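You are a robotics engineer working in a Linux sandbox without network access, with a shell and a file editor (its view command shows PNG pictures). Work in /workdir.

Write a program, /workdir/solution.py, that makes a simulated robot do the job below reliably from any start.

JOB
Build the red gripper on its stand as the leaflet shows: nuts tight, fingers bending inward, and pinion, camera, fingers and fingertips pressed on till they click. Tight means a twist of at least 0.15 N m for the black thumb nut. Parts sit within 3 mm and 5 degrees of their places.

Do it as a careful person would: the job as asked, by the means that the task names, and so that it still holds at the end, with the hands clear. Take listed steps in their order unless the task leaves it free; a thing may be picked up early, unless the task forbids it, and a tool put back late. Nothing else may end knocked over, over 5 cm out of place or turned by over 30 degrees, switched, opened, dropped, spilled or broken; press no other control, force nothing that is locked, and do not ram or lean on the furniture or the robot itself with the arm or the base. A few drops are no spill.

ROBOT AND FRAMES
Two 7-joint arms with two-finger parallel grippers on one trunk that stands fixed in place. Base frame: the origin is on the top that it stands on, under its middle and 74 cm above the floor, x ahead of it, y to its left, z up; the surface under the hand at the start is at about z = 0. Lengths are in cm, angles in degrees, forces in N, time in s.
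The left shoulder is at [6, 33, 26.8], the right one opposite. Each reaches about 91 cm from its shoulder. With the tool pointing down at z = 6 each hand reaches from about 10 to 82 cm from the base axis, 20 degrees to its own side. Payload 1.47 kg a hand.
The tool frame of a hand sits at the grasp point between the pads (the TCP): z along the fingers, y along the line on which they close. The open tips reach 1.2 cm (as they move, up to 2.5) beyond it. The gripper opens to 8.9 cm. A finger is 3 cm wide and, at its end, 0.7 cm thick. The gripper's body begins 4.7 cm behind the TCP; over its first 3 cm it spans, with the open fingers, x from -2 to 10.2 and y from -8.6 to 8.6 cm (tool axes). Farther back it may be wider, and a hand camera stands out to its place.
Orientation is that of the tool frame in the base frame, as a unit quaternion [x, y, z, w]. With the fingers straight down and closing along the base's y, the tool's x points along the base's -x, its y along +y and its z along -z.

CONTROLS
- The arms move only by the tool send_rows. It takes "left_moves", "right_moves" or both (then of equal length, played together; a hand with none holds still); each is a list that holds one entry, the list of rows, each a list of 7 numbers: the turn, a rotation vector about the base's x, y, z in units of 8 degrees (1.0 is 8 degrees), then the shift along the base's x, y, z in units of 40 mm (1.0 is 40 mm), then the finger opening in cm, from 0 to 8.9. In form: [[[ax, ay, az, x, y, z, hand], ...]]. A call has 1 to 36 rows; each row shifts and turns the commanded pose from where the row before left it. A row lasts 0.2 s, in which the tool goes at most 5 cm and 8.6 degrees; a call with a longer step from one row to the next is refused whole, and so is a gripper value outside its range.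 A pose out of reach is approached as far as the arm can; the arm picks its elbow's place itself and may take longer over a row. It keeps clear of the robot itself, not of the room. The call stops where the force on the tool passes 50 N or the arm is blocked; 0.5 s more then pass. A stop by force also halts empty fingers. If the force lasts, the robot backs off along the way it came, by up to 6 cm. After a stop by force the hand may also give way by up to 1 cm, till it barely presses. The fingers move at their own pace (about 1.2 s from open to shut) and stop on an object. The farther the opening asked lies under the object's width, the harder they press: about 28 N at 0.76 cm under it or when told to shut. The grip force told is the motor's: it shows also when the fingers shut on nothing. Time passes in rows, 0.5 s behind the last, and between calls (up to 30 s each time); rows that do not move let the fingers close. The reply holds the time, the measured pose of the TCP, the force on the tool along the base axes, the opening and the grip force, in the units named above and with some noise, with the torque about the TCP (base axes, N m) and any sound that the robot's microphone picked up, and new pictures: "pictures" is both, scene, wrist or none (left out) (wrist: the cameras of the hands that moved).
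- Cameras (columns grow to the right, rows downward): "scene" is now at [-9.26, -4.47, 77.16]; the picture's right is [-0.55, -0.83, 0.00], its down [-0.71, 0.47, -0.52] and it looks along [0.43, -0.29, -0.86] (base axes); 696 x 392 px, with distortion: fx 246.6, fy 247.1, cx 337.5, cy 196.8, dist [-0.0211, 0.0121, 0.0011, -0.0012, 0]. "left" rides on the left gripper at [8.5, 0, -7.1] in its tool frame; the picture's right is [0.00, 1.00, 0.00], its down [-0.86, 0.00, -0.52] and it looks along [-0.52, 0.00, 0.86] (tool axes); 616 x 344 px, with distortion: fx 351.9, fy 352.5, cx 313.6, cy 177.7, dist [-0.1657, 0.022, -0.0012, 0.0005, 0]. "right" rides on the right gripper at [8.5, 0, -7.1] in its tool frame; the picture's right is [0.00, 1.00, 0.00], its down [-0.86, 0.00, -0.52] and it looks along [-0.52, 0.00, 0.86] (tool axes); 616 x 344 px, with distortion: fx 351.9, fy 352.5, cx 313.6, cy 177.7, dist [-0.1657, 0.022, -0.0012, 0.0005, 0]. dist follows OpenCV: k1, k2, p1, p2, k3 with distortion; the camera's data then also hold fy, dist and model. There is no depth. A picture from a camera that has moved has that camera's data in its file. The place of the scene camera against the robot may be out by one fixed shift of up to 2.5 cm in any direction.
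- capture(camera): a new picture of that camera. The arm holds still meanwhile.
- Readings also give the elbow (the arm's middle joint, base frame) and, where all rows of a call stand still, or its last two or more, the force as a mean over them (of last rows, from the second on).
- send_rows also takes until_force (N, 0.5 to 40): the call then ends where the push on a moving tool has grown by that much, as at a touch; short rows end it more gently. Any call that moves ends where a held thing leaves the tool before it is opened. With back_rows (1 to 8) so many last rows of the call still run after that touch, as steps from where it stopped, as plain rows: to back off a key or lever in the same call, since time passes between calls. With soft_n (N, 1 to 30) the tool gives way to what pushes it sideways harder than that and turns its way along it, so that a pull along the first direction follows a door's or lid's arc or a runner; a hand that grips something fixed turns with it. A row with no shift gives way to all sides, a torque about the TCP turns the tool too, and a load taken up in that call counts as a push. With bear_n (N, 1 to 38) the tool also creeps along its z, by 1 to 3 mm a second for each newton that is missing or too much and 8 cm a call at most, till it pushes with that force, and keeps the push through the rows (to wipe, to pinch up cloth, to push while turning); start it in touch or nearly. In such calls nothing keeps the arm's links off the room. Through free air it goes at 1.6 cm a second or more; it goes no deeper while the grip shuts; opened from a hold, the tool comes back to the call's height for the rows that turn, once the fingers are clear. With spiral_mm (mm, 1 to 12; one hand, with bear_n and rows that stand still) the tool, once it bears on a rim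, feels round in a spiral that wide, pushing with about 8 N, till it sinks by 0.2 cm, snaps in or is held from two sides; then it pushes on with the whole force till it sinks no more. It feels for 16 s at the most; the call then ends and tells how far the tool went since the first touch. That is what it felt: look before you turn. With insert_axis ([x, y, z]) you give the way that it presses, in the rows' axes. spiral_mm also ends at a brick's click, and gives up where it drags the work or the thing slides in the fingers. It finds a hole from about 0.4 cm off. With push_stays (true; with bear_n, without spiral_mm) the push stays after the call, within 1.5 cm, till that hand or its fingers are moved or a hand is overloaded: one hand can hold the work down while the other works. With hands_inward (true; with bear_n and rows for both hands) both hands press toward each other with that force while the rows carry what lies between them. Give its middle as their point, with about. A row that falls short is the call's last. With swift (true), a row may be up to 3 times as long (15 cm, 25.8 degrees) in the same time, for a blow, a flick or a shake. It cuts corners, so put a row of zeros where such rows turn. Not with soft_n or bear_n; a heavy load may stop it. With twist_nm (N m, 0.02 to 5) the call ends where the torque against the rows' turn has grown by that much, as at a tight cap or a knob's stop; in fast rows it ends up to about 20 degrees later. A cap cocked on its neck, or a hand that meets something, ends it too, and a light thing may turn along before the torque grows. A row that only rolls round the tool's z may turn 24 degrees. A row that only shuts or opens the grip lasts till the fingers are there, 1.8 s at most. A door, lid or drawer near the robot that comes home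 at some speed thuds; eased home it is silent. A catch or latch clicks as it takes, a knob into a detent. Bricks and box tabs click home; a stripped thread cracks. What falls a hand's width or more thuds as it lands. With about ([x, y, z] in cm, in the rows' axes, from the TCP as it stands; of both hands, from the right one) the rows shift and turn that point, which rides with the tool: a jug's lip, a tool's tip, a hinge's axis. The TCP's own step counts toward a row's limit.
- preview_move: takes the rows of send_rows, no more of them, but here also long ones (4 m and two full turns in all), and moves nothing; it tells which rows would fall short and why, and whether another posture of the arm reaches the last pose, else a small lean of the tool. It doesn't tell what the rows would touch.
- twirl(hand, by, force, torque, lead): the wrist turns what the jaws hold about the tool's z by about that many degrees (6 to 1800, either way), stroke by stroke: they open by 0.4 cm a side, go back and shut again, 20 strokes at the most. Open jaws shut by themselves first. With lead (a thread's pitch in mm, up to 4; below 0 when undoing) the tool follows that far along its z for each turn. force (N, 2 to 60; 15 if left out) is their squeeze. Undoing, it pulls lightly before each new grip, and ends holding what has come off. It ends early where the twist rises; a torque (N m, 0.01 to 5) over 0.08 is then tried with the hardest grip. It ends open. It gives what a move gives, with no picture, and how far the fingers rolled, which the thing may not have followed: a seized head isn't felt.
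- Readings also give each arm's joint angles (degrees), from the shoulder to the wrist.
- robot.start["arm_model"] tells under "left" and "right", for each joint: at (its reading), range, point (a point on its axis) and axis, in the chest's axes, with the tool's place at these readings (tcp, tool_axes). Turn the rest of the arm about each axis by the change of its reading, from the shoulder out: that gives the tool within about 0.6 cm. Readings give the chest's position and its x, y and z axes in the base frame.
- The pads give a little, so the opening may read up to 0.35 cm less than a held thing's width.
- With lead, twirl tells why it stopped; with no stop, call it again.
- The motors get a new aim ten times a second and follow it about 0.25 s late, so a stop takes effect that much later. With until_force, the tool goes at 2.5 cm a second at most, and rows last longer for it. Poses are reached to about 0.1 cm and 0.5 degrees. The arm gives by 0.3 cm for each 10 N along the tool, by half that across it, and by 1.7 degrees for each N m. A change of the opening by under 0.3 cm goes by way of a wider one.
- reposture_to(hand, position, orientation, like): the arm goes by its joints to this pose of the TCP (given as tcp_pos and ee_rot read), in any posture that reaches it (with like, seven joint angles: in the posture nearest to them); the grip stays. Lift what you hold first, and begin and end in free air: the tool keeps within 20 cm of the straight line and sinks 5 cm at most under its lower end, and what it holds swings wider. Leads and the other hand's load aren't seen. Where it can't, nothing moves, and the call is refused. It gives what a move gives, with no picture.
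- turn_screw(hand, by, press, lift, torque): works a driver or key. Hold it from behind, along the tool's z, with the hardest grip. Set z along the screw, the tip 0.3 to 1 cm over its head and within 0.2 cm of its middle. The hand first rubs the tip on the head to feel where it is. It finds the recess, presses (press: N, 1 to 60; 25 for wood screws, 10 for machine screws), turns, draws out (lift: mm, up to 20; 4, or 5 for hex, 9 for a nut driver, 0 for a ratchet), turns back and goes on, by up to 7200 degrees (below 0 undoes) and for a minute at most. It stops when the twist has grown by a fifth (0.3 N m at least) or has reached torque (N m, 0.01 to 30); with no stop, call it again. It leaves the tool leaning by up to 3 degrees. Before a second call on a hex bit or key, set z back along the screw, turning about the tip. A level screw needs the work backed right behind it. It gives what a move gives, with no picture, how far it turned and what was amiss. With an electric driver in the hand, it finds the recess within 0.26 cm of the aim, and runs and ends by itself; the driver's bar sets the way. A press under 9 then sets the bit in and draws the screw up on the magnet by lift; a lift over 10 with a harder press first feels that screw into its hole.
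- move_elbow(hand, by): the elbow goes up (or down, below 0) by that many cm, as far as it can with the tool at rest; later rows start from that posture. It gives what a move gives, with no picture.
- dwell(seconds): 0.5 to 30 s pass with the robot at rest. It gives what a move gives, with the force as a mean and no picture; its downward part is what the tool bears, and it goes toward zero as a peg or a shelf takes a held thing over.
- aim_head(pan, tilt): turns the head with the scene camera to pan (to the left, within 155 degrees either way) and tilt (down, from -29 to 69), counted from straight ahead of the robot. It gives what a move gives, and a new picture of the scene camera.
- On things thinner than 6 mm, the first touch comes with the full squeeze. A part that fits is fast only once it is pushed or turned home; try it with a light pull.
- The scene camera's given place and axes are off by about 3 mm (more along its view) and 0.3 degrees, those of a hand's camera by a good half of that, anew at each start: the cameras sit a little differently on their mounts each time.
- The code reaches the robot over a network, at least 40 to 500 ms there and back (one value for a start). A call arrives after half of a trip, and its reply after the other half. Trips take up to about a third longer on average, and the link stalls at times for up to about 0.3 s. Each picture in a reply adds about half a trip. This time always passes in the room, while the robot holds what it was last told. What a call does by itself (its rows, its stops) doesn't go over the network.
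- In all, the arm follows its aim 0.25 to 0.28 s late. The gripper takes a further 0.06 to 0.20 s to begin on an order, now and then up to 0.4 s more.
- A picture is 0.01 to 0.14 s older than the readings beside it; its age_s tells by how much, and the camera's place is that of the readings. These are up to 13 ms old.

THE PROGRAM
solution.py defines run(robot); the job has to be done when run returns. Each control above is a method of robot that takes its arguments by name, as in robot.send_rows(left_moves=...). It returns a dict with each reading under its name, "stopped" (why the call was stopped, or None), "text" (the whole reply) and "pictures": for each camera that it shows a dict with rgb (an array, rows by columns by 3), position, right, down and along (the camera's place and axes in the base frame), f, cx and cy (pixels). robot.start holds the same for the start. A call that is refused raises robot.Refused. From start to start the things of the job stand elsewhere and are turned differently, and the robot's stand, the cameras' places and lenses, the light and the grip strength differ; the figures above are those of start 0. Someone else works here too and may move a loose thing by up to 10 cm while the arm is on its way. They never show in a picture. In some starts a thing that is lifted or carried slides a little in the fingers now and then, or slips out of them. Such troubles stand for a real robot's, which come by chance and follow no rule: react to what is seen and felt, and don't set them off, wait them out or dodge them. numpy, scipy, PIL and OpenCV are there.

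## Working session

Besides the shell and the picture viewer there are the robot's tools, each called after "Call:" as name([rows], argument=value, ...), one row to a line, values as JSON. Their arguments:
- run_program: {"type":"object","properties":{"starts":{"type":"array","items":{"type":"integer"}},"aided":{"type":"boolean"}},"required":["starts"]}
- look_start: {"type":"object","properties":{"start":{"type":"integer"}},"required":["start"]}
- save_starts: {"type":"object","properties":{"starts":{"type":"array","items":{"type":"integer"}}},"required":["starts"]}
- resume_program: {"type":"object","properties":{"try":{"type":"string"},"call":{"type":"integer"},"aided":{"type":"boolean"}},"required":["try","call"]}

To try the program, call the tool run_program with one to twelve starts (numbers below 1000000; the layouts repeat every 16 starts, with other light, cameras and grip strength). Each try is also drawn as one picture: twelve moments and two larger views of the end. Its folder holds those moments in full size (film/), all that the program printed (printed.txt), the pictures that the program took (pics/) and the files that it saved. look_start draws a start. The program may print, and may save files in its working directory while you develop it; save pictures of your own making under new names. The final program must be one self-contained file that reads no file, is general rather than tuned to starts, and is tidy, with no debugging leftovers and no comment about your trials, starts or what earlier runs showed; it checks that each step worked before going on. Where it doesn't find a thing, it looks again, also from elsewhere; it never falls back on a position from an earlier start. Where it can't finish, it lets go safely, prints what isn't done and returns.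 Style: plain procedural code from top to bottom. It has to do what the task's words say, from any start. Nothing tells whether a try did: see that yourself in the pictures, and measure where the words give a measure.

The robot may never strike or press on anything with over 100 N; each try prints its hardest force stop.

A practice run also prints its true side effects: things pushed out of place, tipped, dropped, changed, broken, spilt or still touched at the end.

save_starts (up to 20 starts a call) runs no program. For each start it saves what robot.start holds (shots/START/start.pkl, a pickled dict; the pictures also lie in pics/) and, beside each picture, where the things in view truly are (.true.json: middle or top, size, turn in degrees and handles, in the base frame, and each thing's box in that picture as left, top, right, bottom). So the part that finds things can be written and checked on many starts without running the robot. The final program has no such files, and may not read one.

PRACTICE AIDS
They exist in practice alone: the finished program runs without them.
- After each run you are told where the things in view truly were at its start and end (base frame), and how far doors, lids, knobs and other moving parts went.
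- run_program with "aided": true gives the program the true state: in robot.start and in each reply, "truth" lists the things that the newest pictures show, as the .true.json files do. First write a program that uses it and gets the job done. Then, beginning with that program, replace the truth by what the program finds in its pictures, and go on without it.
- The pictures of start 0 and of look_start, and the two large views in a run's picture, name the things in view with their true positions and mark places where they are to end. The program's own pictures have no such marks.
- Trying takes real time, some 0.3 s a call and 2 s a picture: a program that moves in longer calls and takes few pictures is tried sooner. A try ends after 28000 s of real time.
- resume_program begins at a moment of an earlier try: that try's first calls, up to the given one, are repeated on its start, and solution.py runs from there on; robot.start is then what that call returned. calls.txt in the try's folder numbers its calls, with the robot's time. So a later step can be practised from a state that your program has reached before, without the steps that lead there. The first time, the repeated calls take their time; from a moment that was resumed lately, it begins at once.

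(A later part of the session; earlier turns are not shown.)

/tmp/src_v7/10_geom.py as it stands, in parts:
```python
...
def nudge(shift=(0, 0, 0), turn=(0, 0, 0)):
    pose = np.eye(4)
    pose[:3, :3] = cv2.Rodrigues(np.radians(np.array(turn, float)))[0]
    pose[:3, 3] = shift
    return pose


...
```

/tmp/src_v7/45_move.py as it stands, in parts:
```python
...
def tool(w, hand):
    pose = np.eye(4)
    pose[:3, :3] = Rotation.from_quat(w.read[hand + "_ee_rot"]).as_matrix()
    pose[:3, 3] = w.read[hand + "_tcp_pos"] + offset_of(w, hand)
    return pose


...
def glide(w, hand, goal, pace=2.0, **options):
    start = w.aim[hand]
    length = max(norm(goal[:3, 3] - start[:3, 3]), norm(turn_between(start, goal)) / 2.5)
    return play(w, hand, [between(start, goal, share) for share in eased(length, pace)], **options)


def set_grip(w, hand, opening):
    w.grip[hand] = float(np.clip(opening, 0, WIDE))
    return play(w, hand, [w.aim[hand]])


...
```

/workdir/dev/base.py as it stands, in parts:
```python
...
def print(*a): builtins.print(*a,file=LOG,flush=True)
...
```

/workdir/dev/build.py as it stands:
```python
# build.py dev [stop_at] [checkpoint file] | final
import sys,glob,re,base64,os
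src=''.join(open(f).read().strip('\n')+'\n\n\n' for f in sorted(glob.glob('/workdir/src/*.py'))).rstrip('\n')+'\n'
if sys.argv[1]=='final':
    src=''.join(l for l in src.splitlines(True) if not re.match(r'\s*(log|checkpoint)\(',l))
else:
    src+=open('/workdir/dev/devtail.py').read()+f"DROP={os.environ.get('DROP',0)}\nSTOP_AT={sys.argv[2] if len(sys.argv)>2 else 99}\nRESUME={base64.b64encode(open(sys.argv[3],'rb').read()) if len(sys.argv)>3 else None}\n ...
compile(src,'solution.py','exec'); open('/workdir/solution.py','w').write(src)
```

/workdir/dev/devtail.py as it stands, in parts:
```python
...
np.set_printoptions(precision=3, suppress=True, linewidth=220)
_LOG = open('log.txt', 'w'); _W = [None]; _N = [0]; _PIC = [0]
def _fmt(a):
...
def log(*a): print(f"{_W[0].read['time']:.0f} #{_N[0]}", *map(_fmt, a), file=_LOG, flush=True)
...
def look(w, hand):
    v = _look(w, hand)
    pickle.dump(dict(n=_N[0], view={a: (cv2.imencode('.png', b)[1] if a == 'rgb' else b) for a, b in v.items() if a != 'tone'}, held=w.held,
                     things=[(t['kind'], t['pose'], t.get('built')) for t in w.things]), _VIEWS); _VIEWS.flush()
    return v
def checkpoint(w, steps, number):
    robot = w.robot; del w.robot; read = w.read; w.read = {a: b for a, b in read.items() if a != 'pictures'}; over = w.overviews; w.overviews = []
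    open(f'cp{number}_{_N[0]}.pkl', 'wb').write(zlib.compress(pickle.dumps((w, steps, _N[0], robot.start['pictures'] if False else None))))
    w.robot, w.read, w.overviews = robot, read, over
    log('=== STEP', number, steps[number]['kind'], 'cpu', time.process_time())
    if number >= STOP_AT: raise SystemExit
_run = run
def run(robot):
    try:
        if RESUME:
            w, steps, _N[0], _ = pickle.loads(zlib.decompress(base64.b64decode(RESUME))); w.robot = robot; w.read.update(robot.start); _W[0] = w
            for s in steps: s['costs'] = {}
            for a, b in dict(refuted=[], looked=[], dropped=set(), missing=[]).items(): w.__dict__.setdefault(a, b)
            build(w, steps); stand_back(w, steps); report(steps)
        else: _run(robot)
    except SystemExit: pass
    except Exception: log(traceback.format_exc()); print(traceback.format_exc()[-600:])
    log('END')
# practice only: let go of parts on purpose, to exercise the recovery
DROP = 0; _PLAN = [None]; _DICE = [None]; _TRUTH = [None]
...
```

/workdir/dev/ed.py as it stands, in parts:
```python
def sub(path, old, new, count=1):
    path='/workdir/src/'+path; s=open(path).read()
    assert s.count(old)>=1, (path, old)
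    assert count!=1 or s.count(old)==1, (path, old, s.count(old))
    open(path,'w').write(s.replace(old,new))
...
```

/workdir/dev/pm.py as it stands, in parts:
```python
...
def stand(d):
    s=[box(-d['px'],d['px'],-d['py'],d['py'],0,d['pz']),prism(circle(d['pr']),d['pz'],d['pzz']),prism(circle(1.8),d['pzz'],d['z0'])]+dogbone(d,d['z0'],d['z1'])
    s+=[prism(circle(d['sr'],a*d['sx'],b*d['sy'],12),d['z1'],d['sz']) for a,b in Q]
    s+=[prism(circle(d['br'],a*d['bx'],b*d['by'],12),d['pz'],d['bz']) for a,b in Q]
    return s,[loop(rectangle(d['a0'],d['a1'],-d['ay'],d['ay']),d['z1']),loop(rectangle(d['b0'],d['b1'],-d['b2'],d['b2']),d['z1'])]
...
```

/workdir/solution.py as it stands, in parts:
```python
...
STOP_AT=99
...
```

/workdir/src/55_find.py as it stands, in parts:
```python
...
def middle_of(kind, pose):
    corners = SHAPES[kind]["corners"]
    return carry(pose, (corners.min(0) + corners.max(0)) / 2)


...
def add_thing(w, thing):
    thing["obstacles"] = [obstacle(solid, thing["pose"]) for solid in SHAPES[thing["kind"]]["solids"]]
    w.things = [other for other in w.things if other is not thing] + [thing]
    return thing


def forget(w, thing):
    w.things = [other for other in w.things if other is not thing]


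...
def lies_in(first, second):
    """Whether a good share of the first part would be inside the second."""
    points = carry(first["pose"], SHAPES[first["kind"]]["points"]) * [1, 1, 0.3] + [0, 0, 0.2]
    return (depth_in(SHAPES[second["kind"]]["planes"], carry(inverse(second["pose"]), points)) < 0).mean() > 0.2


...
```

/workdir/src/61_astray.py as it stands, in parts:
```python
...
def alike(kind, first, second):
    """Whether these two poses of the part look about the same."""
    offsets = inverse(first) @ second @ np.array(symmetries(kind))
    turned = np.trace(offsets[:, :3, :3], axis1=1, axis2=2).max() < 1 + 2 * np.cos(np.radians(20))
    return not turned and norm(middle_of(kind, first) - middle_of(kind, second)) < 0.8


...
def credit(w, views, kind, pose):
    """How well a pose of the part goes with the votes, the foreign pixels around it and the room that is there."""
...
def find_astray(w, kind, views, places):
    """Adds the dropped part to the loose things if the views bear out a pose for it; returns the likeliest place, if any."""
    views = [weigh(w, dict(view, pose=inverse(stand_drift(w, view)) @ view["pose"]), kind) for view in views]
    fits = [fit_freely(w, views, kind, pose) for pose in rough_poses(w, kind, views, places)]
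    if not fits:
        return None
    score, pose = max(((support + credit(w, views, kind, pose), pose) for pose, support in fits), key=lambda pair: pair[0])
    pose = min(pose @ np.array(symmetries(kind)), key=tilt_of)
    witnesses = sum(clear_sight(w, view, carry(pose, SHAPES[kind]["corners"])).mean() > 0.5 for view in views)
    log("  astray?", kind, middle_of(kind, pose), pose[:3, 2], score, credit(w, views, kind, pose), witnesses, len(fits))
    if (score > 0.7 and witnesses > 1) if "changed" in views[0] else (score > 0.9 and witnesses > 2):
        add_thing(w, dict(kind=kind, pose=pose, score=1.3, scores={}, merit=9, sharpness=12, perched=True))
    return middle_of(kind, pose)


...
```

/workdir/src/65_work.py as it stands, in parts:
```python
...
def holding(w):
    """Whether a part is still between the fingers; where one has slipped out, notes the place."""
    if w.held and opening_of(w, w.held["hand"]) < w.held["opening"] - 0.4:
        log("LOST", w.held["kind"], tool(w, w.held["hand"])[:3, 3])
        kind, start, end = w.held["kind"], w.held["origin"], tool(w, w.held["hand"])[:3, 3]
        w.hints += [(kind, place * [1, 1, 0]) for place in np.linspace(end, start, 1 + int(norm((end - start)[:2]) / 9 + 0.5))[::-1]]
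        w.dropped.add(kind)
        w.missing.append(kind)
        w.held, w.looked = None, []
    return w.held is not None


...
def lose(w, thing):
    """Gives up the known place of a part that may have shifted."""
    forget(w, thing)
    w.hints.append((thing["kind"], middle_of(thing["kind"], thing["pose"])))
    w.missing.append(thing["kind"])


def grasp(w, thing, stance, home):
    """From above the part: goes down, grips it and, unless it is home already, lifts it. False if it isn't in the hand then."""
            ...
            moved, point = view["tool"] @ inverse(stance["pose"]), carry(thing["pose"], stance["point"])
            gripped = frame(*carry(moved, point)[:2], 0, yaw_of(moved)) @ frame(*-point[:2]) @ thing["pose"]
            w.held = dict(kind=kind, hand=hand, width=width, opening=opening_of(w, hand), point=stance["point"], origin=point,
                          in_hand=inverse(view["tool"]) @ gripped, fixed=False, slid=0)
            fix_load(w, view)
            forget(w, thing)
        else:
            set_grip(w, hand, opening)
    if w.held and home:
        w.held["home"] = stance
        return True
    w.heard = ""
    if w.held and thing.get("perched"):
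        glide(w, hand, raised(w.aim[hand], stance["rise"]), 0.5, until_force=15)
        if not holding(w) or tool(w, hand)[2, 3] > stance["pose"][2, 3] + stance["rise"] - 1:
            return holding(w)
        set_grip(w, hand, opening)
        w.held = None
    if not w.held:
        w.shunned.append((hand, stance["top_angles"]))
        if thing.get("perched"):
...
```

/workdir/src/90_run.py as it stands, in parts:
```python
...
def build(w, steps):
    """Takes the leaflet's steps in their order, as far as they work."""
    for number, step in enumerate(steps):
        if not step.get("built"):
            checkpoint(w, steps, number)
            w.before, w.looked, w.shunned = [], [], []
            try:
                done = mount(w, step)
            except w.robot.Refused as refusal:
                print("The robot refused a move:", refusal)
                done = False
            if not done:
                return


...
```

```bash
cd /workdir; cat dev/ed.py; cat > /tmp/e6.py <<'EOF'
exec(open('/workdir/dev/ed.py').read())
sub(W, '''    forget(w, thing)
    w.hints.append((thing["kind"], middle_of(thing["kind"], thing["pose"])))
    w.missing.append(thing["kind"])
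''', '''    forget(w, thing)
    w.refuted.append(thing)
    w.hints.append((thing["kind"], middle_of(thing["kind"], thing["pose"])))
    w.missing.append(thing["kind"])
    w.looked = []
''')
sub(W, '''    if w.held and home:
        w.held["home"] = stance
        return True
    w.heard = ""
''', '''    if w.held and home:
        w.held["home"] = stance
        return True
''')
sub(W, '''        w.held, w.looked = None, []
''', '''        w.held, w.looked, w.heard = None, [], ""
''')
sub('61_astray.py', '''    score, pose = max(((support + credit(w, views, kind, pose), pose) for pose, support in fits), key=lambda pair: pair[0])
''', '''    failures = lambda pose: sum(thing["kind"] == kind and alike(kind, pose, thing["pose"]) for thing in w.refuted)
    score, pose = max(((support + credit(w, views, kind, pose) - 0.07 * failures(pose), pose) for pose, support in fits), key=lambda pair: pair[0])
''')
sub('61_astray.py', '''        add_thing(w, dict(kind=kind, pose=pose, score=1.3, scores={}, merit=9, sharpness=12, perched=True))
''', '''        part = dict(kind=kind, pose=pose, score=1.3, scores={}, merit=9, sharpness=12, perched=True)
        w.things = [thing for thing in w.things if thing.get("built") or not lies_in(thing, part)]
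        add_thing(w, part)
''')
s=open('/workdir/dev/devtail.py').read()
s=s[:s.index('# practice only')]
s=s.replace("over = w.overviews; w.overviews = []","over = w.overviews; w.overviews = []; w.before = []")
s=s.replace("dropped=set(), missing=[]","dropped=set(), missing=[], before=[]")
s=s.replace("held=w.held,","held=w.held, role=_ROLE[0],").replace("_PIC = [0]","_ROLE = ['']; _T0 = [0]")
s=s.replace("    if number >= STOP_AT","    _STEP[0] = number; _T0[0] = w.read['time']\n    if number >= STOP_AT")
s+='''_STEP = [0]; _stand_views, _check_stand = stand_views, check_stand
def stand_views(w, hand):
    _ROLE[0] = 'before'
    try: return _stand_views(w, hand)
    finally: _ROLE[0] = ''
def check_stand(w, kind):
    _ROLE[0] = 'after'; robot = w.robot; del w.robot; keep = w.read, w.overviews, w.before
    w.read = {a: b for a, b in keep[0].items() if a != 'pictures'}; w.overviews = []; w.before = [{a: b for a, b in v.items() if a in ('told', 'hand')} for v in keep[2]]
    open(f'world_{_N[0]}_{kind}.pkl', 'wb').write(zlib.compress(pickle.dumps(w))); w.robot = robot; w.read, w.overviews, w.before = keep
    try: return _check_stand(w, kind)
    finally: _ROLE[0] = ''
# practice only: let go of parts on purpose, to exercise the recovery
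DROP = 0; _PLAN = [None]; _DICE = [None]; _FIRST = [0]
def _drop(w, where):
    hand = w.held['hand']; g = w.grip[hand]; _PLAN[0] = None
    log('FORCED', where, w.held['kind'], tool(w, hand)[:3, 3])
    set_grip(w, hand, w.held['opening'] + 0.8); set_grip(w, hand, g)
_mount, _withdraw, _follow_leg, _bring, _line_up, _screw_on = mount, withdraw, follow_leg, bring, line_up, screw_on
def mount(w, step):
    if _DICE[0] is None:
        _DICE[0] = np.random.default_rng(int(abs(w.stand['pose'][:2, 3].sum()) * 1e6)); _FIRST[0] = _DICE[0].choice(FIRSTS)
    _PLAN[0] = _DICE[0].choice(['lift', 'carry', 'stand', 'aside', 'low'], p=MIX) if _DICE[0].random() < DROP and _STEP[0] >= _FIRST[0] else None
    return _mount(w, step)
def withdraw(w, stance):
    _withdraw(w, stance)
    if w.held and _PLAN[0] == 'lift': _drop(w, 'lift')
def follow_leg(w, hand, start, end, pose, limit):
    if w.held and _PLAN[0] == 'carry':
        middle = start + (end - start) * _DICE[0].uniform(0.2, 0.9)
        _PLAN[0] = None
        if _follow_leg(w, hand, start, middle, None, limit): _drop(w, 'carry'); start = middle
    return _follow_leg(w, hand, start, end, pose, limit)
def bring(w, step):
    stance = _bring(w, step)
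    if stance and w.held and _PLAN[0] == 'aside':
        hand = w.held['hand']; glide(w, hand, nudge((*_DICE[0].uniform(-2.5, 2.5, 2), 1), (0, 0, _DICE[0].uniform(-0, 0))) @ w.aim[hand])
    if stance and w.held and _PLAN[0] in ('stand', 'aside'): _drop(w, _PLAN[0])
    return stance
def line_up(w, step):
    seat = _line_up(w, step)
    if seat is not None and w.held and _PLAN[0] == 'low': _drop(w, 'low')
    return seat
def screw_on(w, hand): return True if DROP else _screw_on(w, hand)
_look2 = look
def look(w, hand):
    v = _look2(w, hand)
    if w.read.get('truth') and w.dropped: print(_N[0], 'TRUTH', w.read['truth'], file=_CALLS, flush=True)
    if DROP and w.read['time'] - _T0[0] > 450 and _T0[0]: log('TOO LONG'); raise SystemExit
    return v
'''
open('/workdir/dev/devtail.py','w').write(s)
b=open('/workdir/dev/build.py').read()
b=b.replace('''f"DROP={os.environ.get('DROP',0)}\\n''','''f"DROP={os.environ.get('DROP',0)}\\nFIRSTS={os.environ.get('FIRSTS','[0]')}\\nMIX={os.environ.get('MIX','[0,0,.45,.35,.2]')}\\n''')
open('/workdir/dev/build.py','w').write(b)
EOF
python3 /tmp/e6.py; grep -n "heard" src/*.py | grep -v "snap" ; cat src/45_move.py
```

```text
def sub(path, old, new, count=1):
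    path='/workdir/src/'+path; s=open(path).read()
    assert s.count(old)>=1, (path, old)
    assert count!=1 or s.count(old)==1, (path, old, s.count(old))
    open(path,'w').write(s.replace(old,new))
W='65_work.py'
src/45_move.py:6:    w.heard += "".join(line for line in reply["text"].splitlines() if line.startswith("heard"))
src/65_work.py:128:        w.held, w.looked, w.heard = None, [], ""
src/65_work.py:433:    log("  sink", force, tool(w, hand)[:3, 3] - seat[:3, 3], w.read[hand + "_wrist_force"], w.read[hand + "_torque"], bool(w.read["stopped"]), w.heard)
src/65_work.py:454:        log("  spiral", tool(w, hand)[:3, 3] - seat[:3, 3], w.heard, extra(reply)[0])
src/65_work.py:466:        hand, w.heard = w.held["hand"], ""
src/65_work.py:532:            log("  pressed", w.heard)
src/90_run.py:10:                        grip={hand: WIDE for hand in OTHER}, offsets={hand: [np.zeros(3)] for hand in OTHER}, heard="",
# ---------------------------------------------------------------- moving and looking

def order(w, name, **arguments):
    reply = getattr(w.robot, name)(**arguments)
    w.read.update(reply)
    w.heard += "".join(line for line in reply["text"].splitlines() if line.startswith("heard"))
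    return reply


def offset_of(w, hand):
    """How far the tool's place as its camera tells it lies from its reading."""
    return np.median(w.offsets[hand], axis=0)


def tool(w, hand):
    pose = np.eye(4)
    pose[:3, :3] = Rotation.from_quat(w.read[hand + "_ee_rot"]).as_matrix()
    pose[:3, 3] = w.read[hand + "_tcp_pos"] + offset_of(w, hand)
    return pose


def joints(w, hand):
    return np.array(w.read[hand + "_joint angles"], float)


def opening_of(w, hand):
    return w.read[hand + "_gripper_width"]


def raised(pose, height):
    return frame(z=height) @ pose


def between(start, end, share):
    pose = nudge(turn=share * turn_between(start, end)) @ start
    pose[:3, 3] = start[:3, 3] + share * (end[:3, 3] - start[:3, 3])
    return pose


def play(w, hand, poses, **options):
    """Sends one row for each of these poses of the tool, and keeps track of the pose that the robot then aims at."""
    legs = list(zip([w.aim[hand], *poses], poses))
    rows = np.array([[*turn_between(a, b) / 8, *(b[:3, 3] - a[:3, 3]) / 4, w.grip[hand]] for a, b in legs])
    reply = order(w, "send_rows", **{hand + "_moves": [rows.tolist()]}, **options)
    w.aim[hand] = tool(w, hand) if reply["stopped"] or "out of reach" in reply["text"] or "bear_n" in options else poses[-1]
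    if "row's line" in (reply["stopped"] or ""):
        passed = [between(a, b, share) for a, b in legs for share in np.linspace(0, 1, 12)]
        w.aim[hand] = min(passed, key=lambda pose: norm(pose[:3, 3] - tool(w, hand)[:3, 3]))
    return reply


def eased(length, pace):
    """Shares of a way, for rows that go at most pace cm each and that ease in and out."""
    count = int(np.clip(np.ceil(length / pace * 1.6), 2, 30))
    return (1 - np.cos(np.linspace(0, np.pi, count + 1)[1:])) / 2


def glide(w, hand, goal, pace=2.0, **options):
    start = w.aim[hand]
    length = max(norm(goal[:3, 3] - start[:3, 3]), norm(turn_between(start, goal)) / 2.5)
    return play(w, hand, [between(start, goal, share) for share in eased(length, pace)], **options)


def set_grip(w, hand, opening):
    w.grip[hand] = float(np.clip(opening, 0, WIDE))
    return play(w, hand, [w.aim[hand]])


def jump(w, hand, pose, angles):
    """One move by the joints; False if the robot refuses it or stops short."""
    try:
        reply = order(w, "reposture_to", hand=hand, position=list(map(float, pose[:3, 3] - offset_of(w, hand))),
                      orientation=list(map(float, Rotation.from_matrix(pose[:3, :3]).as_quat())),
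                      like=list(map(float, angles)))
    except w.robot.Refused:
        return False
    w.aim[hand] = tool(w, hand) if reply["stopped"] else pose
    return not reply["stopped"]


def look(w, hand):
    view = make_view(order(w, "capture", camera=hand)["pictures"][hand], w.correction[hand])
    view.update(hand=hand, tool=view["told"] @ inverse(MOUNT),
                blockers=[(finger_solids(opening_of(w, hand)), inverse(MOUNT @ w.correction[hand]))])
    w.offsets[hand].append(view["tool"][:3, 3] - w.read[hand + "_tcp_pos"])
    return view


def overview(w, picture):
    """A picture of the head's camera, with the arms that stand in its way as balls."""
    arms = [[*arm_balls(w, hand, joints(w, hand))[1][0], [*carry(tool(w, hand), [2, 0, -7]), 11], [*SHOULDERS[hand], 27, 9]]
            for hand in OTHER]
    return dict(make_view(picture, np.eye(4)), arms=np.vstack(arms))
```

```bash
cd /workdir; cat > /tmp/e7.py <<'EOF'
exec(open('/workdir/dev/ed.py').read())
sub(W, '''        w.held, w.looked, w.heard = None, [], ""
''', '''        w.held, w.looked = None, []
''')
sub('90_run.py', '''w.before, w.looked, w.shunned = [], [], []''', '''w.before, w.looked, w.shunned, w.heard = [], [], [], ""''')
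EOF
python3 /tmp/e7.py; DROP=0.7 FIRSTS='[0,2,6,6,10,15]' python3 dev/build.py dev; cp -r src /tmp/src_v8
```

```text
(no output)
```

Call:
run_program(starts=[1,3,4,5,9,14], aided=true)

```text
start 1: the program ran to its end; ended at 2047 s after 1047 calls; force stops 0; side effects: none; picture: runs/026_start1/film.png
truly, at the start (base frame, cm): servo motor middle [19.5, -12.6, 2.5], turned 179.0 degrees; spacer sleeve middle [7.4, 20.4, 1.1], turned 151.0 degrees; spacer sleeve middle [12.1, 18.1, 1.1], turned -71.0 degrees; spacer sleeve middle [30.7, 26.1, 1.1], turned -50.0 degrees; guide deck middle [38.4, 31.5, 0.8], turned -80.0 degrees; slotted cover middle [32.1, -3.8, 0.7], turned 179.0 degrees; toothed slider middle [24.4, 29.9, 1.6], turned 94.0 degrees; toothed slider middle [28.6, -22.1, 1.6], turned 70.0 degrees; black thumb nut middle [12.5, 23.5, 1.0], turned -150.0 degrees; black thumb nut middle [28.0, -16.0, 1.0], turned 85.0 degrees; black thumb nut middle [19.1, 6.0, 1.0], turned -164.0 degrees; black thumb nut middle [23.5, -27.6, 1.0], turned -173.0 degrees; brass pinion middle [39.1, 16.6, 0.5], turned 148.0 degrees; gripper finger middle [11.9, 6.8, 2.9], turned -147.0 degrees; rubber fingertip middle [16.7, 13.5, 1.0], turned -179.0 degrees; gripper finger middle [38.7, -17.1, 2.9], turned -127.0 degrees
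truly, at the end (base frame, cm): motor driver middle [29.3, 8.3, 4.0], turned -90.0 degrees; spacer sleeve middle [32.4, 5.8, 4.9], turned -53.0 degrees; guide deck middle [29.4, 12.0, 6.8], turned -90.0 degrees; slotted cover middle [29.3, 11.9, 8.3], turned -90.0 degrees; toothed slider middle [30.0, 10.1, 8.2], turned 90.0 degrees; black thumb nut middle [32.4, 5.8, 9.9], turned -2.0 degrees; black thumb nut middle [26.2, 18.2, 9.9], turned 5.0 degrees; black thumb nut middle [32.4, 18.2, 9.9], turned -76.0 degrees; black thumb nut middle [26.2, 5.8, 9.9], turned 75.0 degrees; gripper finger middle [29.3, 15.0, 11.4], turned -90.0 degrees; rubber fingertip middle [29.3, 14.2, 13.9], turned -90.0 degrees; gripper finger middle [29.3, 8.2, 11.4], turned 91.0 degrees; rubber fingertip middle [38.2, -8.0, 1.1], turned 120.0 degrees; palm camera middle [29.3, 11.9, 9.2], turned 99.0 degrees; gripper leaflet middle [59.4, 16.3, 13.3], turned -81.0 degrees

start 3: the program ran to its end; ended at 1869 s after 877 calls; force stops 0; side effects: none; picture: runs/026_start3/film.png
truly, at the start (base frame, cm): servo motor middle [17.1, -24.9, 2.5], turned -86.0 degrees; motor driver middle [11.3, -12.4, 1.6], turned -15.0 degrees; spacer sleeve middle [38.1, -20.7, 1.1], turned 86.0 degrees; spacer sleeve middle [38.4, -24.2, 1.1], turned -17.0 degrees; spacer sleeve middle [45.2, -8.9, 1.1], turned -109.0 degrees; spacer sleeve middle [13.9, -19.8, 1.1], turned -123.0 degrees; guide deck middle [37.0, -10.3, 0.8], turned -86.0 degrees; slotted cover middle [32.7, -45.2, 0.7], turned -9.0 degrees; toothed slider middle [21.4, 12.5, 1.6], turned -46.0 degrees; toothed slider middle [49.2, -65.9, 1.6], turned 131.0 degrees; black thumb nut middle [23.2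, -34.0, 1.0], turned 65.0 degrees; black thumb nut middle [22.3, -52.0, 1.0], turned 154.0 degrees; black thumb nut middle [24.9, -17.7, 1.0], turned -86.0 degrees; black thumb nut middle [28.8, -62.5, 1.0], turned 139.0 degrees; brass pinion middle [18.4, -17.6, 0.5], turned -164.0 degrees; gripper finger middle [7.1, -21.3, 2.9], turned -93.0 degrees
truly, at the end (base frame, cm): spacer sleeve middle [26.2, -34.3, 4.9], turned -49.0 degrees; spacer sleeve middle [32.4, -34.1, 4.9], turned -12.0 degrees; spacer sleeve middle [26.3, -21.8, 4.9], turned -81.0 degrees; guide deck middle [29.3, -28.0, 6.8], turned -90.0 degrees; slotted cover middle [29.4, -28.0, 8.3], turned 90.0 degrees; toothed slider middle [28.7, -26.8, 8.2], turned -90.0 degrees; toothed slider middle [30.0, -29.2, 8.2], turned 90.0 degrees; black thumb nut middle [26.2, -34.2, 9.9], turned 89.0 degrees; black thumb nut middle [32.4, -34.2, 9.9], turned -143.0 degrees; black thumb nut middle [32.4, -21.8, 9.9], turned -112.0 degrees; black thumb nut middle [26.2, -21.8, 9.9], turned 84.0 degrees; gripper finger middle [29.4, -31.2, 11.4], turned 89.0 degrees; rubber fingertip middle [29.4, -25.7, 13.9], turned -90.0 degrees; gripper finger middle [29.4, -24.9, 11.4], turned -90.0 degrees; rubber fingertip middle [29.4, -30.4, 13.9], turned -91.0 degrees; palm camera middle [29.4, -28.0, 9.2], turned 136.0 degrees
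The gripper is built.

start 4: the program ran to its end; ended at 1429 s after 718 calls; force stops 0; side effects: none; picture: runs/026_start4/film.png
truly, at the start (base frame, cm): servo motor middle [20.9, -0.3, 2.5], turned -135.0 degrees; motor driver middle [39.4, 46.0, 1.6], turned -92.0 degrees; spacer sleeve middle [38.8, 17.6, 1.1], turned -47.0 degrees; spacer sleeve middle [29.2, 29.9, 1.1], turned -62.0 degrees; guide deck middle [2.4, 48.2, 0.8], turned -116.0 degrees; slotted cover middle [36.2, -1.0, 0.7], turned -79.0 degrees; toothed slider middle [43.5, -14.4, 1.6], turned -29.0 degrees; black thumb nut middle [34.3, 26.9, 1.0], turned 77.0 degrees; black thumb nut middle [11.7, -10.1, 1.0], turned 14.0 degrees; black thumb nut middle [32.2, -17.5, 1.0], turned -39.0 degrees; black thumb nut middle [18.3, -13.7, 1.0], turned 125.0 degrees; brass pinion middle [38.3, 28.6, 0.5], turned 179.0 degrees; gripper finger middle [17.1, 10.5, 2.9], turned 109.0 degrees; rubber fingertip middle [12.7, 12.4, 1.0], turned -5.0 degrees; gripper finger middle [21.3, -7.9, 2.9], turned -83.0 degrees; rubber fingertip middle [10.6, -0.9, 1.0], turned 3.0 degrees
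truly, at the end (base frame, cm): spacer sleeve middle [27.5, 10.8, 4.9], turned -132.0 degrees; spacer sleeve middle [21.2, 10.7, 4.9], turned -61.0 degrees; guide deck middle [24.3, 16.9, 6.8], turned 90.0 degrees; slotted cover middle [24.3, 17.1, 8.3], turned -90.0 degrees; toothed slider middle [25.0, 15.8, 8.2], turned 90.0 degrees; toothed slider middle [23.7, 18.2, 8.2], turned -90.0 degrees; black thumb nut middle [27.4, 23.2, 9.9], turned 86.0 degrees; black thumb nut middle [27.4, 10.8, 9.9], turned 47.0 degrees; black thumb nut middle [30.5, -18.1, 1.0], turned -66.0 degrees; gripper finger middle [17.1, 10.5, 2.9], turned 109.0 degrees; rubber fingertip middle [12.7, 12.4, 1.0], turned -5.0 degrees; gripper finger middle [21.3, -7.9, 2.9], turned -83.0 degrees; rubber fingertip middle [10.6, -0.9, 1.0], turned 3.0 degrees; palm camera middle [24.4, 28.4, 0.8], turned -86.0 degrees; gripper leaflet middle [54.0, 18.3, 13.3], turned -92.0 degrees; brass thumb nut middle [24.8, 62.5, 1.0], turned -90.0 degrees

start 5: the program ran to its end; ended at 1345 s after 662 calls; force stops 0; side effects: none; picture: runs/026_start5/film.png
truly, at the start (base frame, cm): servo motor middle [47.1, 57.0, 2.5], turned 152.0 degrees; motor driver middle [50.5, 48.9, 1.6], turned 43.0 degrees; spacer sleeve middle [35.1, 27.8, 1.1], turned 84.0 degrees; spacer sleeve middle [34.6, 44.8, 1.1], turned -6.0 degrees; spacer sleeve middle [21.9, 26.1, 1.1], turned -110.0 degrees; spacer sleeve middle [26.4, 22.5, 1.1], turned -105.0 degrees; guide deck middle [47.2, 26.8, 0.8], turned -148.0 degrees; slotted cover middle [15.4, 6.4, 0.7], turned -146.0 degrees; toothed slider middle [55.6, 39.7, 1.6], turned 82.0 degrees; toothed slider middle [4.1, 15.0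, 1.6], turned 52.0 degrees; black thumb nut middle [5.5, -16.0, 1.0], turned -26.0 degrees; black thumb nut middle [34.3, 0.5, 1.0], turned 82.0 degrees; black thumb nut middle [21.6, 17.5, 1.0], turned -177.0 degrees; black thumb nut middle [6.3, -8.1, 1.0], turned -110.0 degrees; brass pinion middle [39.7, 16.2, 0.5], turned 37.0 degrees; gripper finger middle [28.4, 28.6, 2.9], turned -175.0 degrees
truly, at the end (base frame, cm): motor driver middle [26.6, 13.5, 4.0], turned 45.0 degrees; spacer sleeve middle [22.7, 13.9, 4.9], turned -105.0 degrees; spacer sleeve middle [27.0, 9.5, 4.9], turned 180.0 degrees; guide deck middle [29.2, 16.1, 6.8], turned -135.0 degrees; slotted cover middle [29.2, 16.1, 8.3], turned -135.0 degrees; toothed slider middle [28.7, 14.8, 8.2], turned 44.0 degrees; black thumb nut middle [22.6, 13.9, 9.9], turned -152.0 degrees; black thumb nut middle [27.0, 9.5, 9.9], turned -173.0 degrees; black thumb nut middle [35.8, 18.2, 9.9], turned 85.0 degrees; black thumb nut middle [31.4, 22.6, 9.9], turned 9.0 degrees; gripper finger middle [26.9, 13.9, 11.4], turned 43.0 degrees; rubber fingertip middle [30.8, 17.7, 14.0], turned -135.0 degrees; gripper finger middle [31.3, 18.2, 11.4], turned -134.0 degrees; rubber fingertip middle [27.5, 14.5, 13.9], turned -136.0 degrees; palm camera middle [29.2, 16.1, 9.2], turned -159.0 degrees
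The gripper is built.

start 9: the program ran to its end; ended at 1845 s after 936 calls; force stops 0; side effects: none; picture: runs/026_start9/film.png
truly, at the start (base frame, cm): servo motor middle [11.1, -20.0, 2.5], turned -74.0 degrees; motor driver middle [21.7, -7.7, 1.6], turned -151.0 degrees; spacer sleeve middle [23.6, -23.0, 1.1], turned -159.0 degrees; spacer sleeve middle [27.7, -26.3, 1.1], turned -142.0 degrees; spacer sleeve middle [36.3, -32.4, 1.1], turned -153.0 degrees; spacer sleeve middle [34.6, -22.9, 1.1], turned 82.0 degrees; guide deck middle [41.4, -22.3, 0.8], turned 90.0 degrees; slotted cover middle [39.9, -57.0, 0.7], turned -100.0 degrees; toothed slider middle [17.3, 3.5, 1.6], turned 66.0 degrees; toothed slider middle [38.6, -44.4, 1.6], turned 82.0 degrees; black thumb nut middle [30.8, -80.2, 1.0], turned -123.0 degrees; black thumb nut middle [22.8, -44.4, 1.0], turned 115.0 degrees; black thumb nut middle [16.6, -73.3, 1.0], turned 89.0 degrees; black thumb nut middle [27.7, -55.3, 1.0], turned -41.0 degrees; brass pinion middle [5.9, -23.6, 0.5], turned -90.0 degrees; gripper finger middle [23.9, -64.0, 2.9], turned 88.0 degrees
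truly, at the end (base frame, cm): servo motor middle [29.3, -36.9, 4.9], turned -90.0 degrees; spacer sleeve middle [32.4, -44.3, 4.9], turned 142.0 degrees; spacer sleeve middle [26.2, -31.8, 4.9], turned -156.0 degrees; spacer sleeve middle [32.4, -31.8, 4.9], turned -118.0 degrees; spacer sleeve middle [26.2, -44.2, 4.9], turned -15.0 degrees; guide deck middle [29.3, -38.0, 6.8], turned -90.0 degrees; slotted cover middle [29.4, -38.1, 8.3], turned -90.0 degrees; toothed slider middle [28.7, -36.7, 8.2], turned -91.0 degrees; black thumb nut middle [26.2, -31.8, 9.9], turned -27.0 degrees; black thumb nut middle [32.4, -31.8, 9.9], turned -81.0 degrees; black thumb nut middle [32.4, -44.2, 9.9], turned 24.0 degrees; black thumb nut middle [26.2, -44.2, 9.9], turned -149.0 degrees; brass pinion middle [29.3, -37.9, 7.1], turned 74.0 degrees; gripper finger middle [29.4, -34.8, 11.4], turned -89.0 degrees; rubber fingertip middle [29.4, -35.6, 13.9], turned 91.0 degrees; gripper finger middle [29.4, -41.3, 11.4], turned 89.0 degrees
The gripper is built.

start 14: the program ran to its end; ended at 795 s after 347 calls; force stops 0; side effects: none; picture: runs/026_start14/film.png
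truly, at the start (base frame, cm): servo motor middle [5.7, 14.5, 2.5], turned -93.0 degrees; motor driver middle [10.7, 7.9, 1.6], turned -105.0 degrees; spacer sleeve middle [10.3, 2.2, 1.1], turned 152.0 degrees; spacer sleeve middle [28.0, 40.4, 1.1], turned 164.0 degrees; spacer sleeve middle [36.9, 14.5, 1.1], turned 89.0 degrees; spacer sleeve middle [-3.2, 21.4, 1.1], turned 87.0 degrees; guide deck middle [21.1, 25.1, 0.8], turned -105.0 degrees; slotted cover middle [28.6, -15.8, 0.7], turned -159.0 degrees; toothed slider middle [4.9, -15.1, 1.6], turned 98.0 degrees; black thumb nut middle [-1.4, 10.7, 1.0], turned 168.0 degrees; black thumb nut middle [17.2, -34.9, 1.0], turned 148.0 degrees; black thumb nut middle [35.8, 7.1, 1.0], turned 17.0 degrees; black thumb nut middle [22.7, -6.8, 1.0], turned -176.0 degrees; gripper finger middle [22.9, -29.0, 2.9], turned 76.0 degrees; rubber fingertip middle [10.7, -21.2, 1.0], turned 166.0 degrees; gripper finger middle [36.7, -26.4, 2.9], turned -87.0 degrees
truly, at the end (base frame, cm): servo motor middle [19.3, 8.0, 4.9], turned -91.0 degrees; motor driver middle [19.3, 3.4, 4.0], turned -90.0 degrees; spacer sleeve middle [22.4, 0.8, 4.9], turned 167.0 degrees; spacer sleeve middle [16.2, 0.8, 4.9], turned -179.0 degrees; spacer sleeve middle [22.4, 13.2, 4.9], turned 42.0 degrees; spacer sleeve middle [16.2, 13.3, 4.9], turned 25.0 degrees; guide deck middle [19.4, 7.0, 6.8], turned -90.0 degrees; slotted cover middle [28.6, -15.8, 0.7], turned -159.0 degrees; toothed slider middle [17.6, 42.9, 1.6], turned -65.0 degrees; toothed slider middle [4.9, -15.1, 1.6], turned 98.0 degrees; black thumb nut middle [-1.4, 10.7, 1.0], turned 168.0 degrees; black thumb nut middle [17.2, -34.9, 1.0], turned 148.0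 degrees; black thumb nut middle [35.8, 7.1, 1.0], turned 17.0 degrees; black thumb nut middle [22.7, -6.8, 1.0], turned -176.0 degrees; brass pinion middle [19.3, 7.0, 7.2], turned -142.0 degrees; gripper finger middle [22.9, -29.0, 2.9], turned 76.0 degrees
Not done: these parts are not on the stand: pinion, slider, slider, cover, nut, nut, nut, nut, camera, finger, finger, fingertip, fingertip
```

```bash
cd /workdir; for s in 1 3 4 5 9 14; do echo "== $s"; grep -E "FORCED|astray\?|LOST|TOO LONG|Traceback|no pick|perched|fastened False" runs/026_start$s/log.txt | grep -v LOST | cut -c1-130 | awk '{ $2=""; print }' | head -60; done | head -250
```

```text
== 1
267  FORCED aside sleeve [33.727 4.095 16.144]
281  astray? sleeve [28.125 1.133 0.631] [-0.742 -0.669 0.055] 1.137 0.375 2 5
296  perched [-0.004 0.036] 0.640
390  FORCED aside sleeve [24.596 19.398 16.646]
404  astray? sleeve [12.844 20.886 1.106] [ 0.008 -0.007 1. ] 1.206 0.386 2 30
421  perched [ 0.033 -0.001] 0.702
519  FORCED stand sleeve [26.092 5.836 15.192]
545  astray? sleeve [26.102 5.907 4.853] [-0.003 0.007 1. ] 1.166 0.429 3 5
557  perched [-0.024 0.011] 0.697
601  FORCED stand deck [29.286 12.104 14.698]
616  astray? deck [29.426 12.087 5.791] [-0.031 0.002 -1. ] 0.984 0.420 3 30
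639  perched [-0.073 -0.031] 0.440
825  FORCED aside slider [29.375 14.628 16.942]
839  astray? slider [29.091 14.158 8.682] [ 0.239 -0.004 0.971] 1.138 0.451 3 30
855  perched [-0.01 -0.027] 0.745
986  FORCED stand cover [29.356 12.103 14.747]
999  astray? cover [29.439 12.09 8.298] [ 0.002 -0.003 1. ] 1.300 0.565 3 30
1011  perched [ 0.004 -0.003] 0.798
1109  FORCED stand nut [32.346 6.013 16.224]
1124  astray? nut [32.497 5.909 9.823] [-0.048 -0.015 0.999] 1.189 0.450 3 30
1136  perched [-0.007 0.002] 0.745
1176  FORCED low nut [26.216 18.323 13.302]
1192  astray? nut [26.29 18.342 9.869] [-0.043 -0.006 0.999] 1.169 0.461 3 30
1204  perched [-0.015 -0.036] 0.676
1339  FORCED stand finger [29.299 15.663 15.862]
1352  astray? finger [27.538 9.048 10.758] [-0.453 -0.724 0.521] 0.985 0.476 3 30
1368  perched [ 0.032 -0.015] 0.505
1489  FORCED aside fingertip [30.738 15.233 20.731]
1502  astray? fingertip [43.87 4.82 0.888] [ 0.555 -0.831 0.036] 1.262 0.455 2 21
1517  perched [-0.04 0.152] 0.826
2047  TOO LONG
== 3
769  FORCED low nut [ 32.348 -34.315 13.267]
790  astray? nut [ 32.355 -34.264 9.868] [-0.014 -0.044 0.999] 1.222 0.450 3 30
801  perched [0.035 0.018] 0.698
850  FORCED aside nut [ 26.636 -20.755 17.296]
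868  astray? nut [ 30.991 -25.629 4.63 ] [ 0.243 -0.206 0.948] 0.476 0.036 3 7
881  astray? nut [ 26.927 -19.529 1.06 ] [-0.3 -0.338 0.892] 0.950 0.349 2 21
892  astray? nut [ 26.773 -19.527 1.611] [-0.273 -0.397 0.876] 0.941 0.446 3 11
909  perched [0.062 0.13 ] 0.472
1181  FORCED stand nut [ 26.205 -34.327 16.357]
1211  astray? nut [ 26.17 -34.228 9.869] [ 0.009 -0.034 0.999] 1.214 0.459 3 30
1244  perched [ 0.021 -0.011] 0.749
1292  FORCED stand camera [ 29.375 -28.015 15.886]
1310  astray? camera [ 29.304 -28.015 9.129] [-0.004 -0.008 -1. ] 1.147 0.359 3 30
1333  perched [ 0.061 -0.005] 0.742
1428  FORCED low finger [ 29.266 -24.454 13.096]
1450  astray? finger [ 37.693 -14.495 1.223] [ 0.496 -0.856 0.148] 1.205 0.485 1 30
1588  FORCED aside finger [ 28.447 -30.623 20.845]
1603  astray? finger [ 16.16 -22.91 1.069] [ 0.989 -0.045 0.139] 1.189 0.446 2 30
1663  perched [ 0.114 -0.007] 0.714
1852  FORCED low fingertip [ 29.376 -30.433 17.574]
== 4
380  FORCED stand deck [24.283 17.046 14.759]
396  astray? deck [24.417 17.003 6.863] [0.01 0.001 1. ] 1.214 0.536 3 30
410  perched [-0.012 -0.055] 0.788
444  FORCED stand pinion [24.514 17.026 14.999]
459  astray? pinion [25.49 17.508 7.583] [-0.817 -0.575 0.043] 0.942 0.396 3 1
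471  perched [0.009 0.008] 0.597
604  FORCED stand slider [24.433 20.585 15.961]
620  astray? slider [24.122 18.953 8.717] [0.036 0.176 0.984] 1.170 0.458 3 30
636  perched [-0.002 -0.024] 0.738
713  FORCED low slider [24.313 13.265 12.101]
828  FORCED stand cover [24.373 17.186 14.671]
841  astray? cover [24.355 17.063 8.336] [0.004 0.002 1. ] 1.343 0.564 3 30
852  perched [0.002 0.003] 0.819
920  FORCED stand nut [27.452 10.797 16.251]
936  astray? nut [27.513 10.821 9.876] [-0.037 -0.023 0.999] 1.245 0.455 3 30
948  perched [-0.006 0.007] 0.745
1053  FORCED low nut [21.233 23.443 13.242]
1074  astray? nut [24.835 27.876 2.156] [-0.508 -0.603 0.616] 1.035 0.326 2 24
1091  perched [0.044 0.017] 0.228
1117  astray? nut [24.646 27.661 2.186] [ 0.02 0.023 -1. ] 1.044 0.342 2 20
1144  perched [0.085 0.128] 0.291
1179  astray? nut [24.683 27.603 2.4 ] [ 0.224 0.466 -0.856] 0.913 0.335 2 20
1206  perched [-0.148 -0.07 ] 0.182
1242  astray? nut [23.894 27.641 1.852] [0.072 0.088 0.993] 1.054 0.395 2 30
1263  perched [0.112 0. ] 0.196
1289  astray? nut [24.134 27.789 2.462] [-0.182 -0.162 0.97 ] 1.006 0.375 2 25
1313  perched [ 0.027 -0.06 ] 0.236
1346  astray? nut [23.851 27.624 1.931] [ 0.255 -0.469 0.846] 0.921 0.351 2 27
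1369  perched [ 0.088 -0.039] 0.264
1403  astray? nut [23.86 27.634 1.843] [0.067 0.12 0.991] 1.031 0.391 2 30
1429  TOO LONG
== 5
875  FORCED low finger [31.67 18.315 12.948]
924  FORCED aside finger [25.14 11.505 20.688]
941  astray? finger [25.074 11.397 11.288] [ 0.001 -0.001 1. ] 1.060 0.457 3 29
959  perched [0.046 0.033] 0.530
1108  FORCED stand fingertip [27.609 14.343 20.334]
1122  astray? fingertip [27.604 14.324 15.074] [-0.176 -0.001 -0.984] 1.198 0.527 3 14
1137  perched [ 0.051 -0.026] 0.816
== 9
402  FORCED stand deck [ 29.368 -38.051 14.613]
414  astray? deck [ 36.853 -35.378 3.746] [0.425 0.019 0.905] 1.245 0.493 2 30
435  perched [ 0.04 -0.006] 0.726
586  FORCED stand pinion [ 29.449 -38.082 14.973]
600  astray? pinion [ 29.313 -41.43 7.08 ] [-0.144 0.135 0.98 ] 1.013 0.376 3 6
613  perched [0.024 0.017] 0.506
771  FORCED stand cover [ 29.269 -38.054 14.702]
783  astray? cover [ 29.285 -38.086 8.339] [-0.005 0. 1. ] 1.378 0.564 3 30
795  perched [-0.001 -0.003] 0.802
861  FORCED stand nut [ 32.539 -31.864 15.573]
877  astray? nut [ 32.421 -31.849 9.87 ] [ 0.031 -0.021 0.999] 1.165 0.456 3 30
889  perched [ 0.004 -0.035] 0.688
930  FORCED low nut [ 32.508 -44.262 13.432]
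948  astray? nut [ 32.387 -44.238 9.89 ] [-0.025 -0.021 0.999] 1.246 0.457 3 30
960  perched [0.005 0.024] 0.687
998  FORCED low nut [ 26.218 -31.762 13.333]
1017  astray? nut [ 26.189 -31.875 9.88 ] [0.003 0.029 1. ] 1.199 0.465 3 30
1029  perched [-0.009 -0.032] 0.696
1107  FORCED aside camera [ 28.749 -38.752 16.823]
1122  astray? camera [ 28.239 -39.531 9.025] [ 0.112 0.133 -0.985] 0.989 0.307 3 30
1137  perched [0.008 0.073] 0.618
1268  FORCED low finger [ 29.279 -34.723 13.393]
1284  astray? finger [ 16.219 -38.726 1.127] [ 0.542 -0.828 0.145] 1.162 0.445 2 30
1302  perched [ 0.023 -0.067] 0.825
1330  astray? finger [ 16.264 -38.744 1.144] [ 0.51 -0.848 0.145] 1.108 0.446 2 30
1345  perched [-0.003 -0.059] 0.877
1364  astray? finger [ 16.274 -38.823 1.12 ] [ 0.507 -0.851 0.139] 1.032 0.452 2 30
1380  perched [-0.01 -0.018] 0.802
1407  astray? finger [ 16.5 -38.545 1.428] [ 0.54 -0.832 0.127] 0.988 0.436 2 30
1468  perched [-0.049 -0.096] 0.409
1492  astray? finger [ 16.269 -38.756 1.144] [ 0.542 -0.827 0.152] 0.974 0.468 2 30
1507  perched [-0.003 -0.049] 0.853
1524  astray? finger [ 16.485 -38.618 1.329] [ 0.531 -0.842 0.096] 0.925 0.435 2 30
1538  perched [-0.012 -0.044] 0.391
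1634  FORCED aside finger [ 27.959 -42.632 20.843]
1650  astray? finger [ 42.936 -29.098 0.946] [ 0.579 0.812 -0.071] 1.281 0.469 1 30
1753  FORCED low fingertip [ 29.389 -35.562 17.604]
1791  FORCED stand fingertip [ 29.409 -40.543 20.354]
1806  astray? fingertip [ 29.433 -40.491 15.067] [0.054 0.076 0.996] 1.248 0.530 3 28
1817  perched [-0.015 0.017] 0.831
== 14
434  FORCED low deck [19.326 6.932 12.49 ]
454  astray? deck [19.374 6.983 6.775] [-0.005 -0. 1. ] 1.293 0.537 3 30
468  perched [-0.012 0.008] 0.786
530  FORCED low pinion [19.47 6.942 11.01 ]
551  astray? pinion [19.315 6.916 7.232] [0.094 0.149 0.984] 0.975 0.375 3 8
563  perched [0.052 0.031] 0.534
570  perched [ 0.009 -0. ] 0.521
577  perched [-0.013 0.019] 0.523
631  perched [-0.041 0.014] 0.530
637  perched [-0.034 -0.008] 0.524
644  perched [ 0.017 -0.012] 0.532
650  perched [ 0.028 -0.03 ] 0.533
656  perched [-0.001 0.006] 0.549
662  perched [ 0.009 -0.012] 0.525
668  perched [-0.001 0.003] 0.517
674  perched [-0.007 0.006] 0.549
679  perched [ 0.006 -0.013] 0.546
685  perched [-0.002 0.008] 0.556
691  perched [-0.004 0.005] 0.556
696  perched [ 0.002 -0.001] 0.551
703  perched [ 0.006 -0.003] 0.534
709  perched [ 0.001 -0.008] 0.531
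715  perched [-0.004 0.002] 0.515
722  perched [-0.001 0.004] 0.554
728  perched [ 0.001 -0.004] 0.521
734  perched [-0.001 0.002] 0.512
740  perched [ 0.001 -0.009] 0.533
747  perched [-0.005 0.016] 0.549
753  perched [ 0.007 -0.008] 0.536
759  perched [-0.006 0.009] 0.542
766  perched [ 0.003 -0.008] 0.568
772  perched [ 0.003 -0.004] 0.541
779  perched [ 0.001 -0.001] 0.524
786  perched [0.001 0.003] 0.537
```

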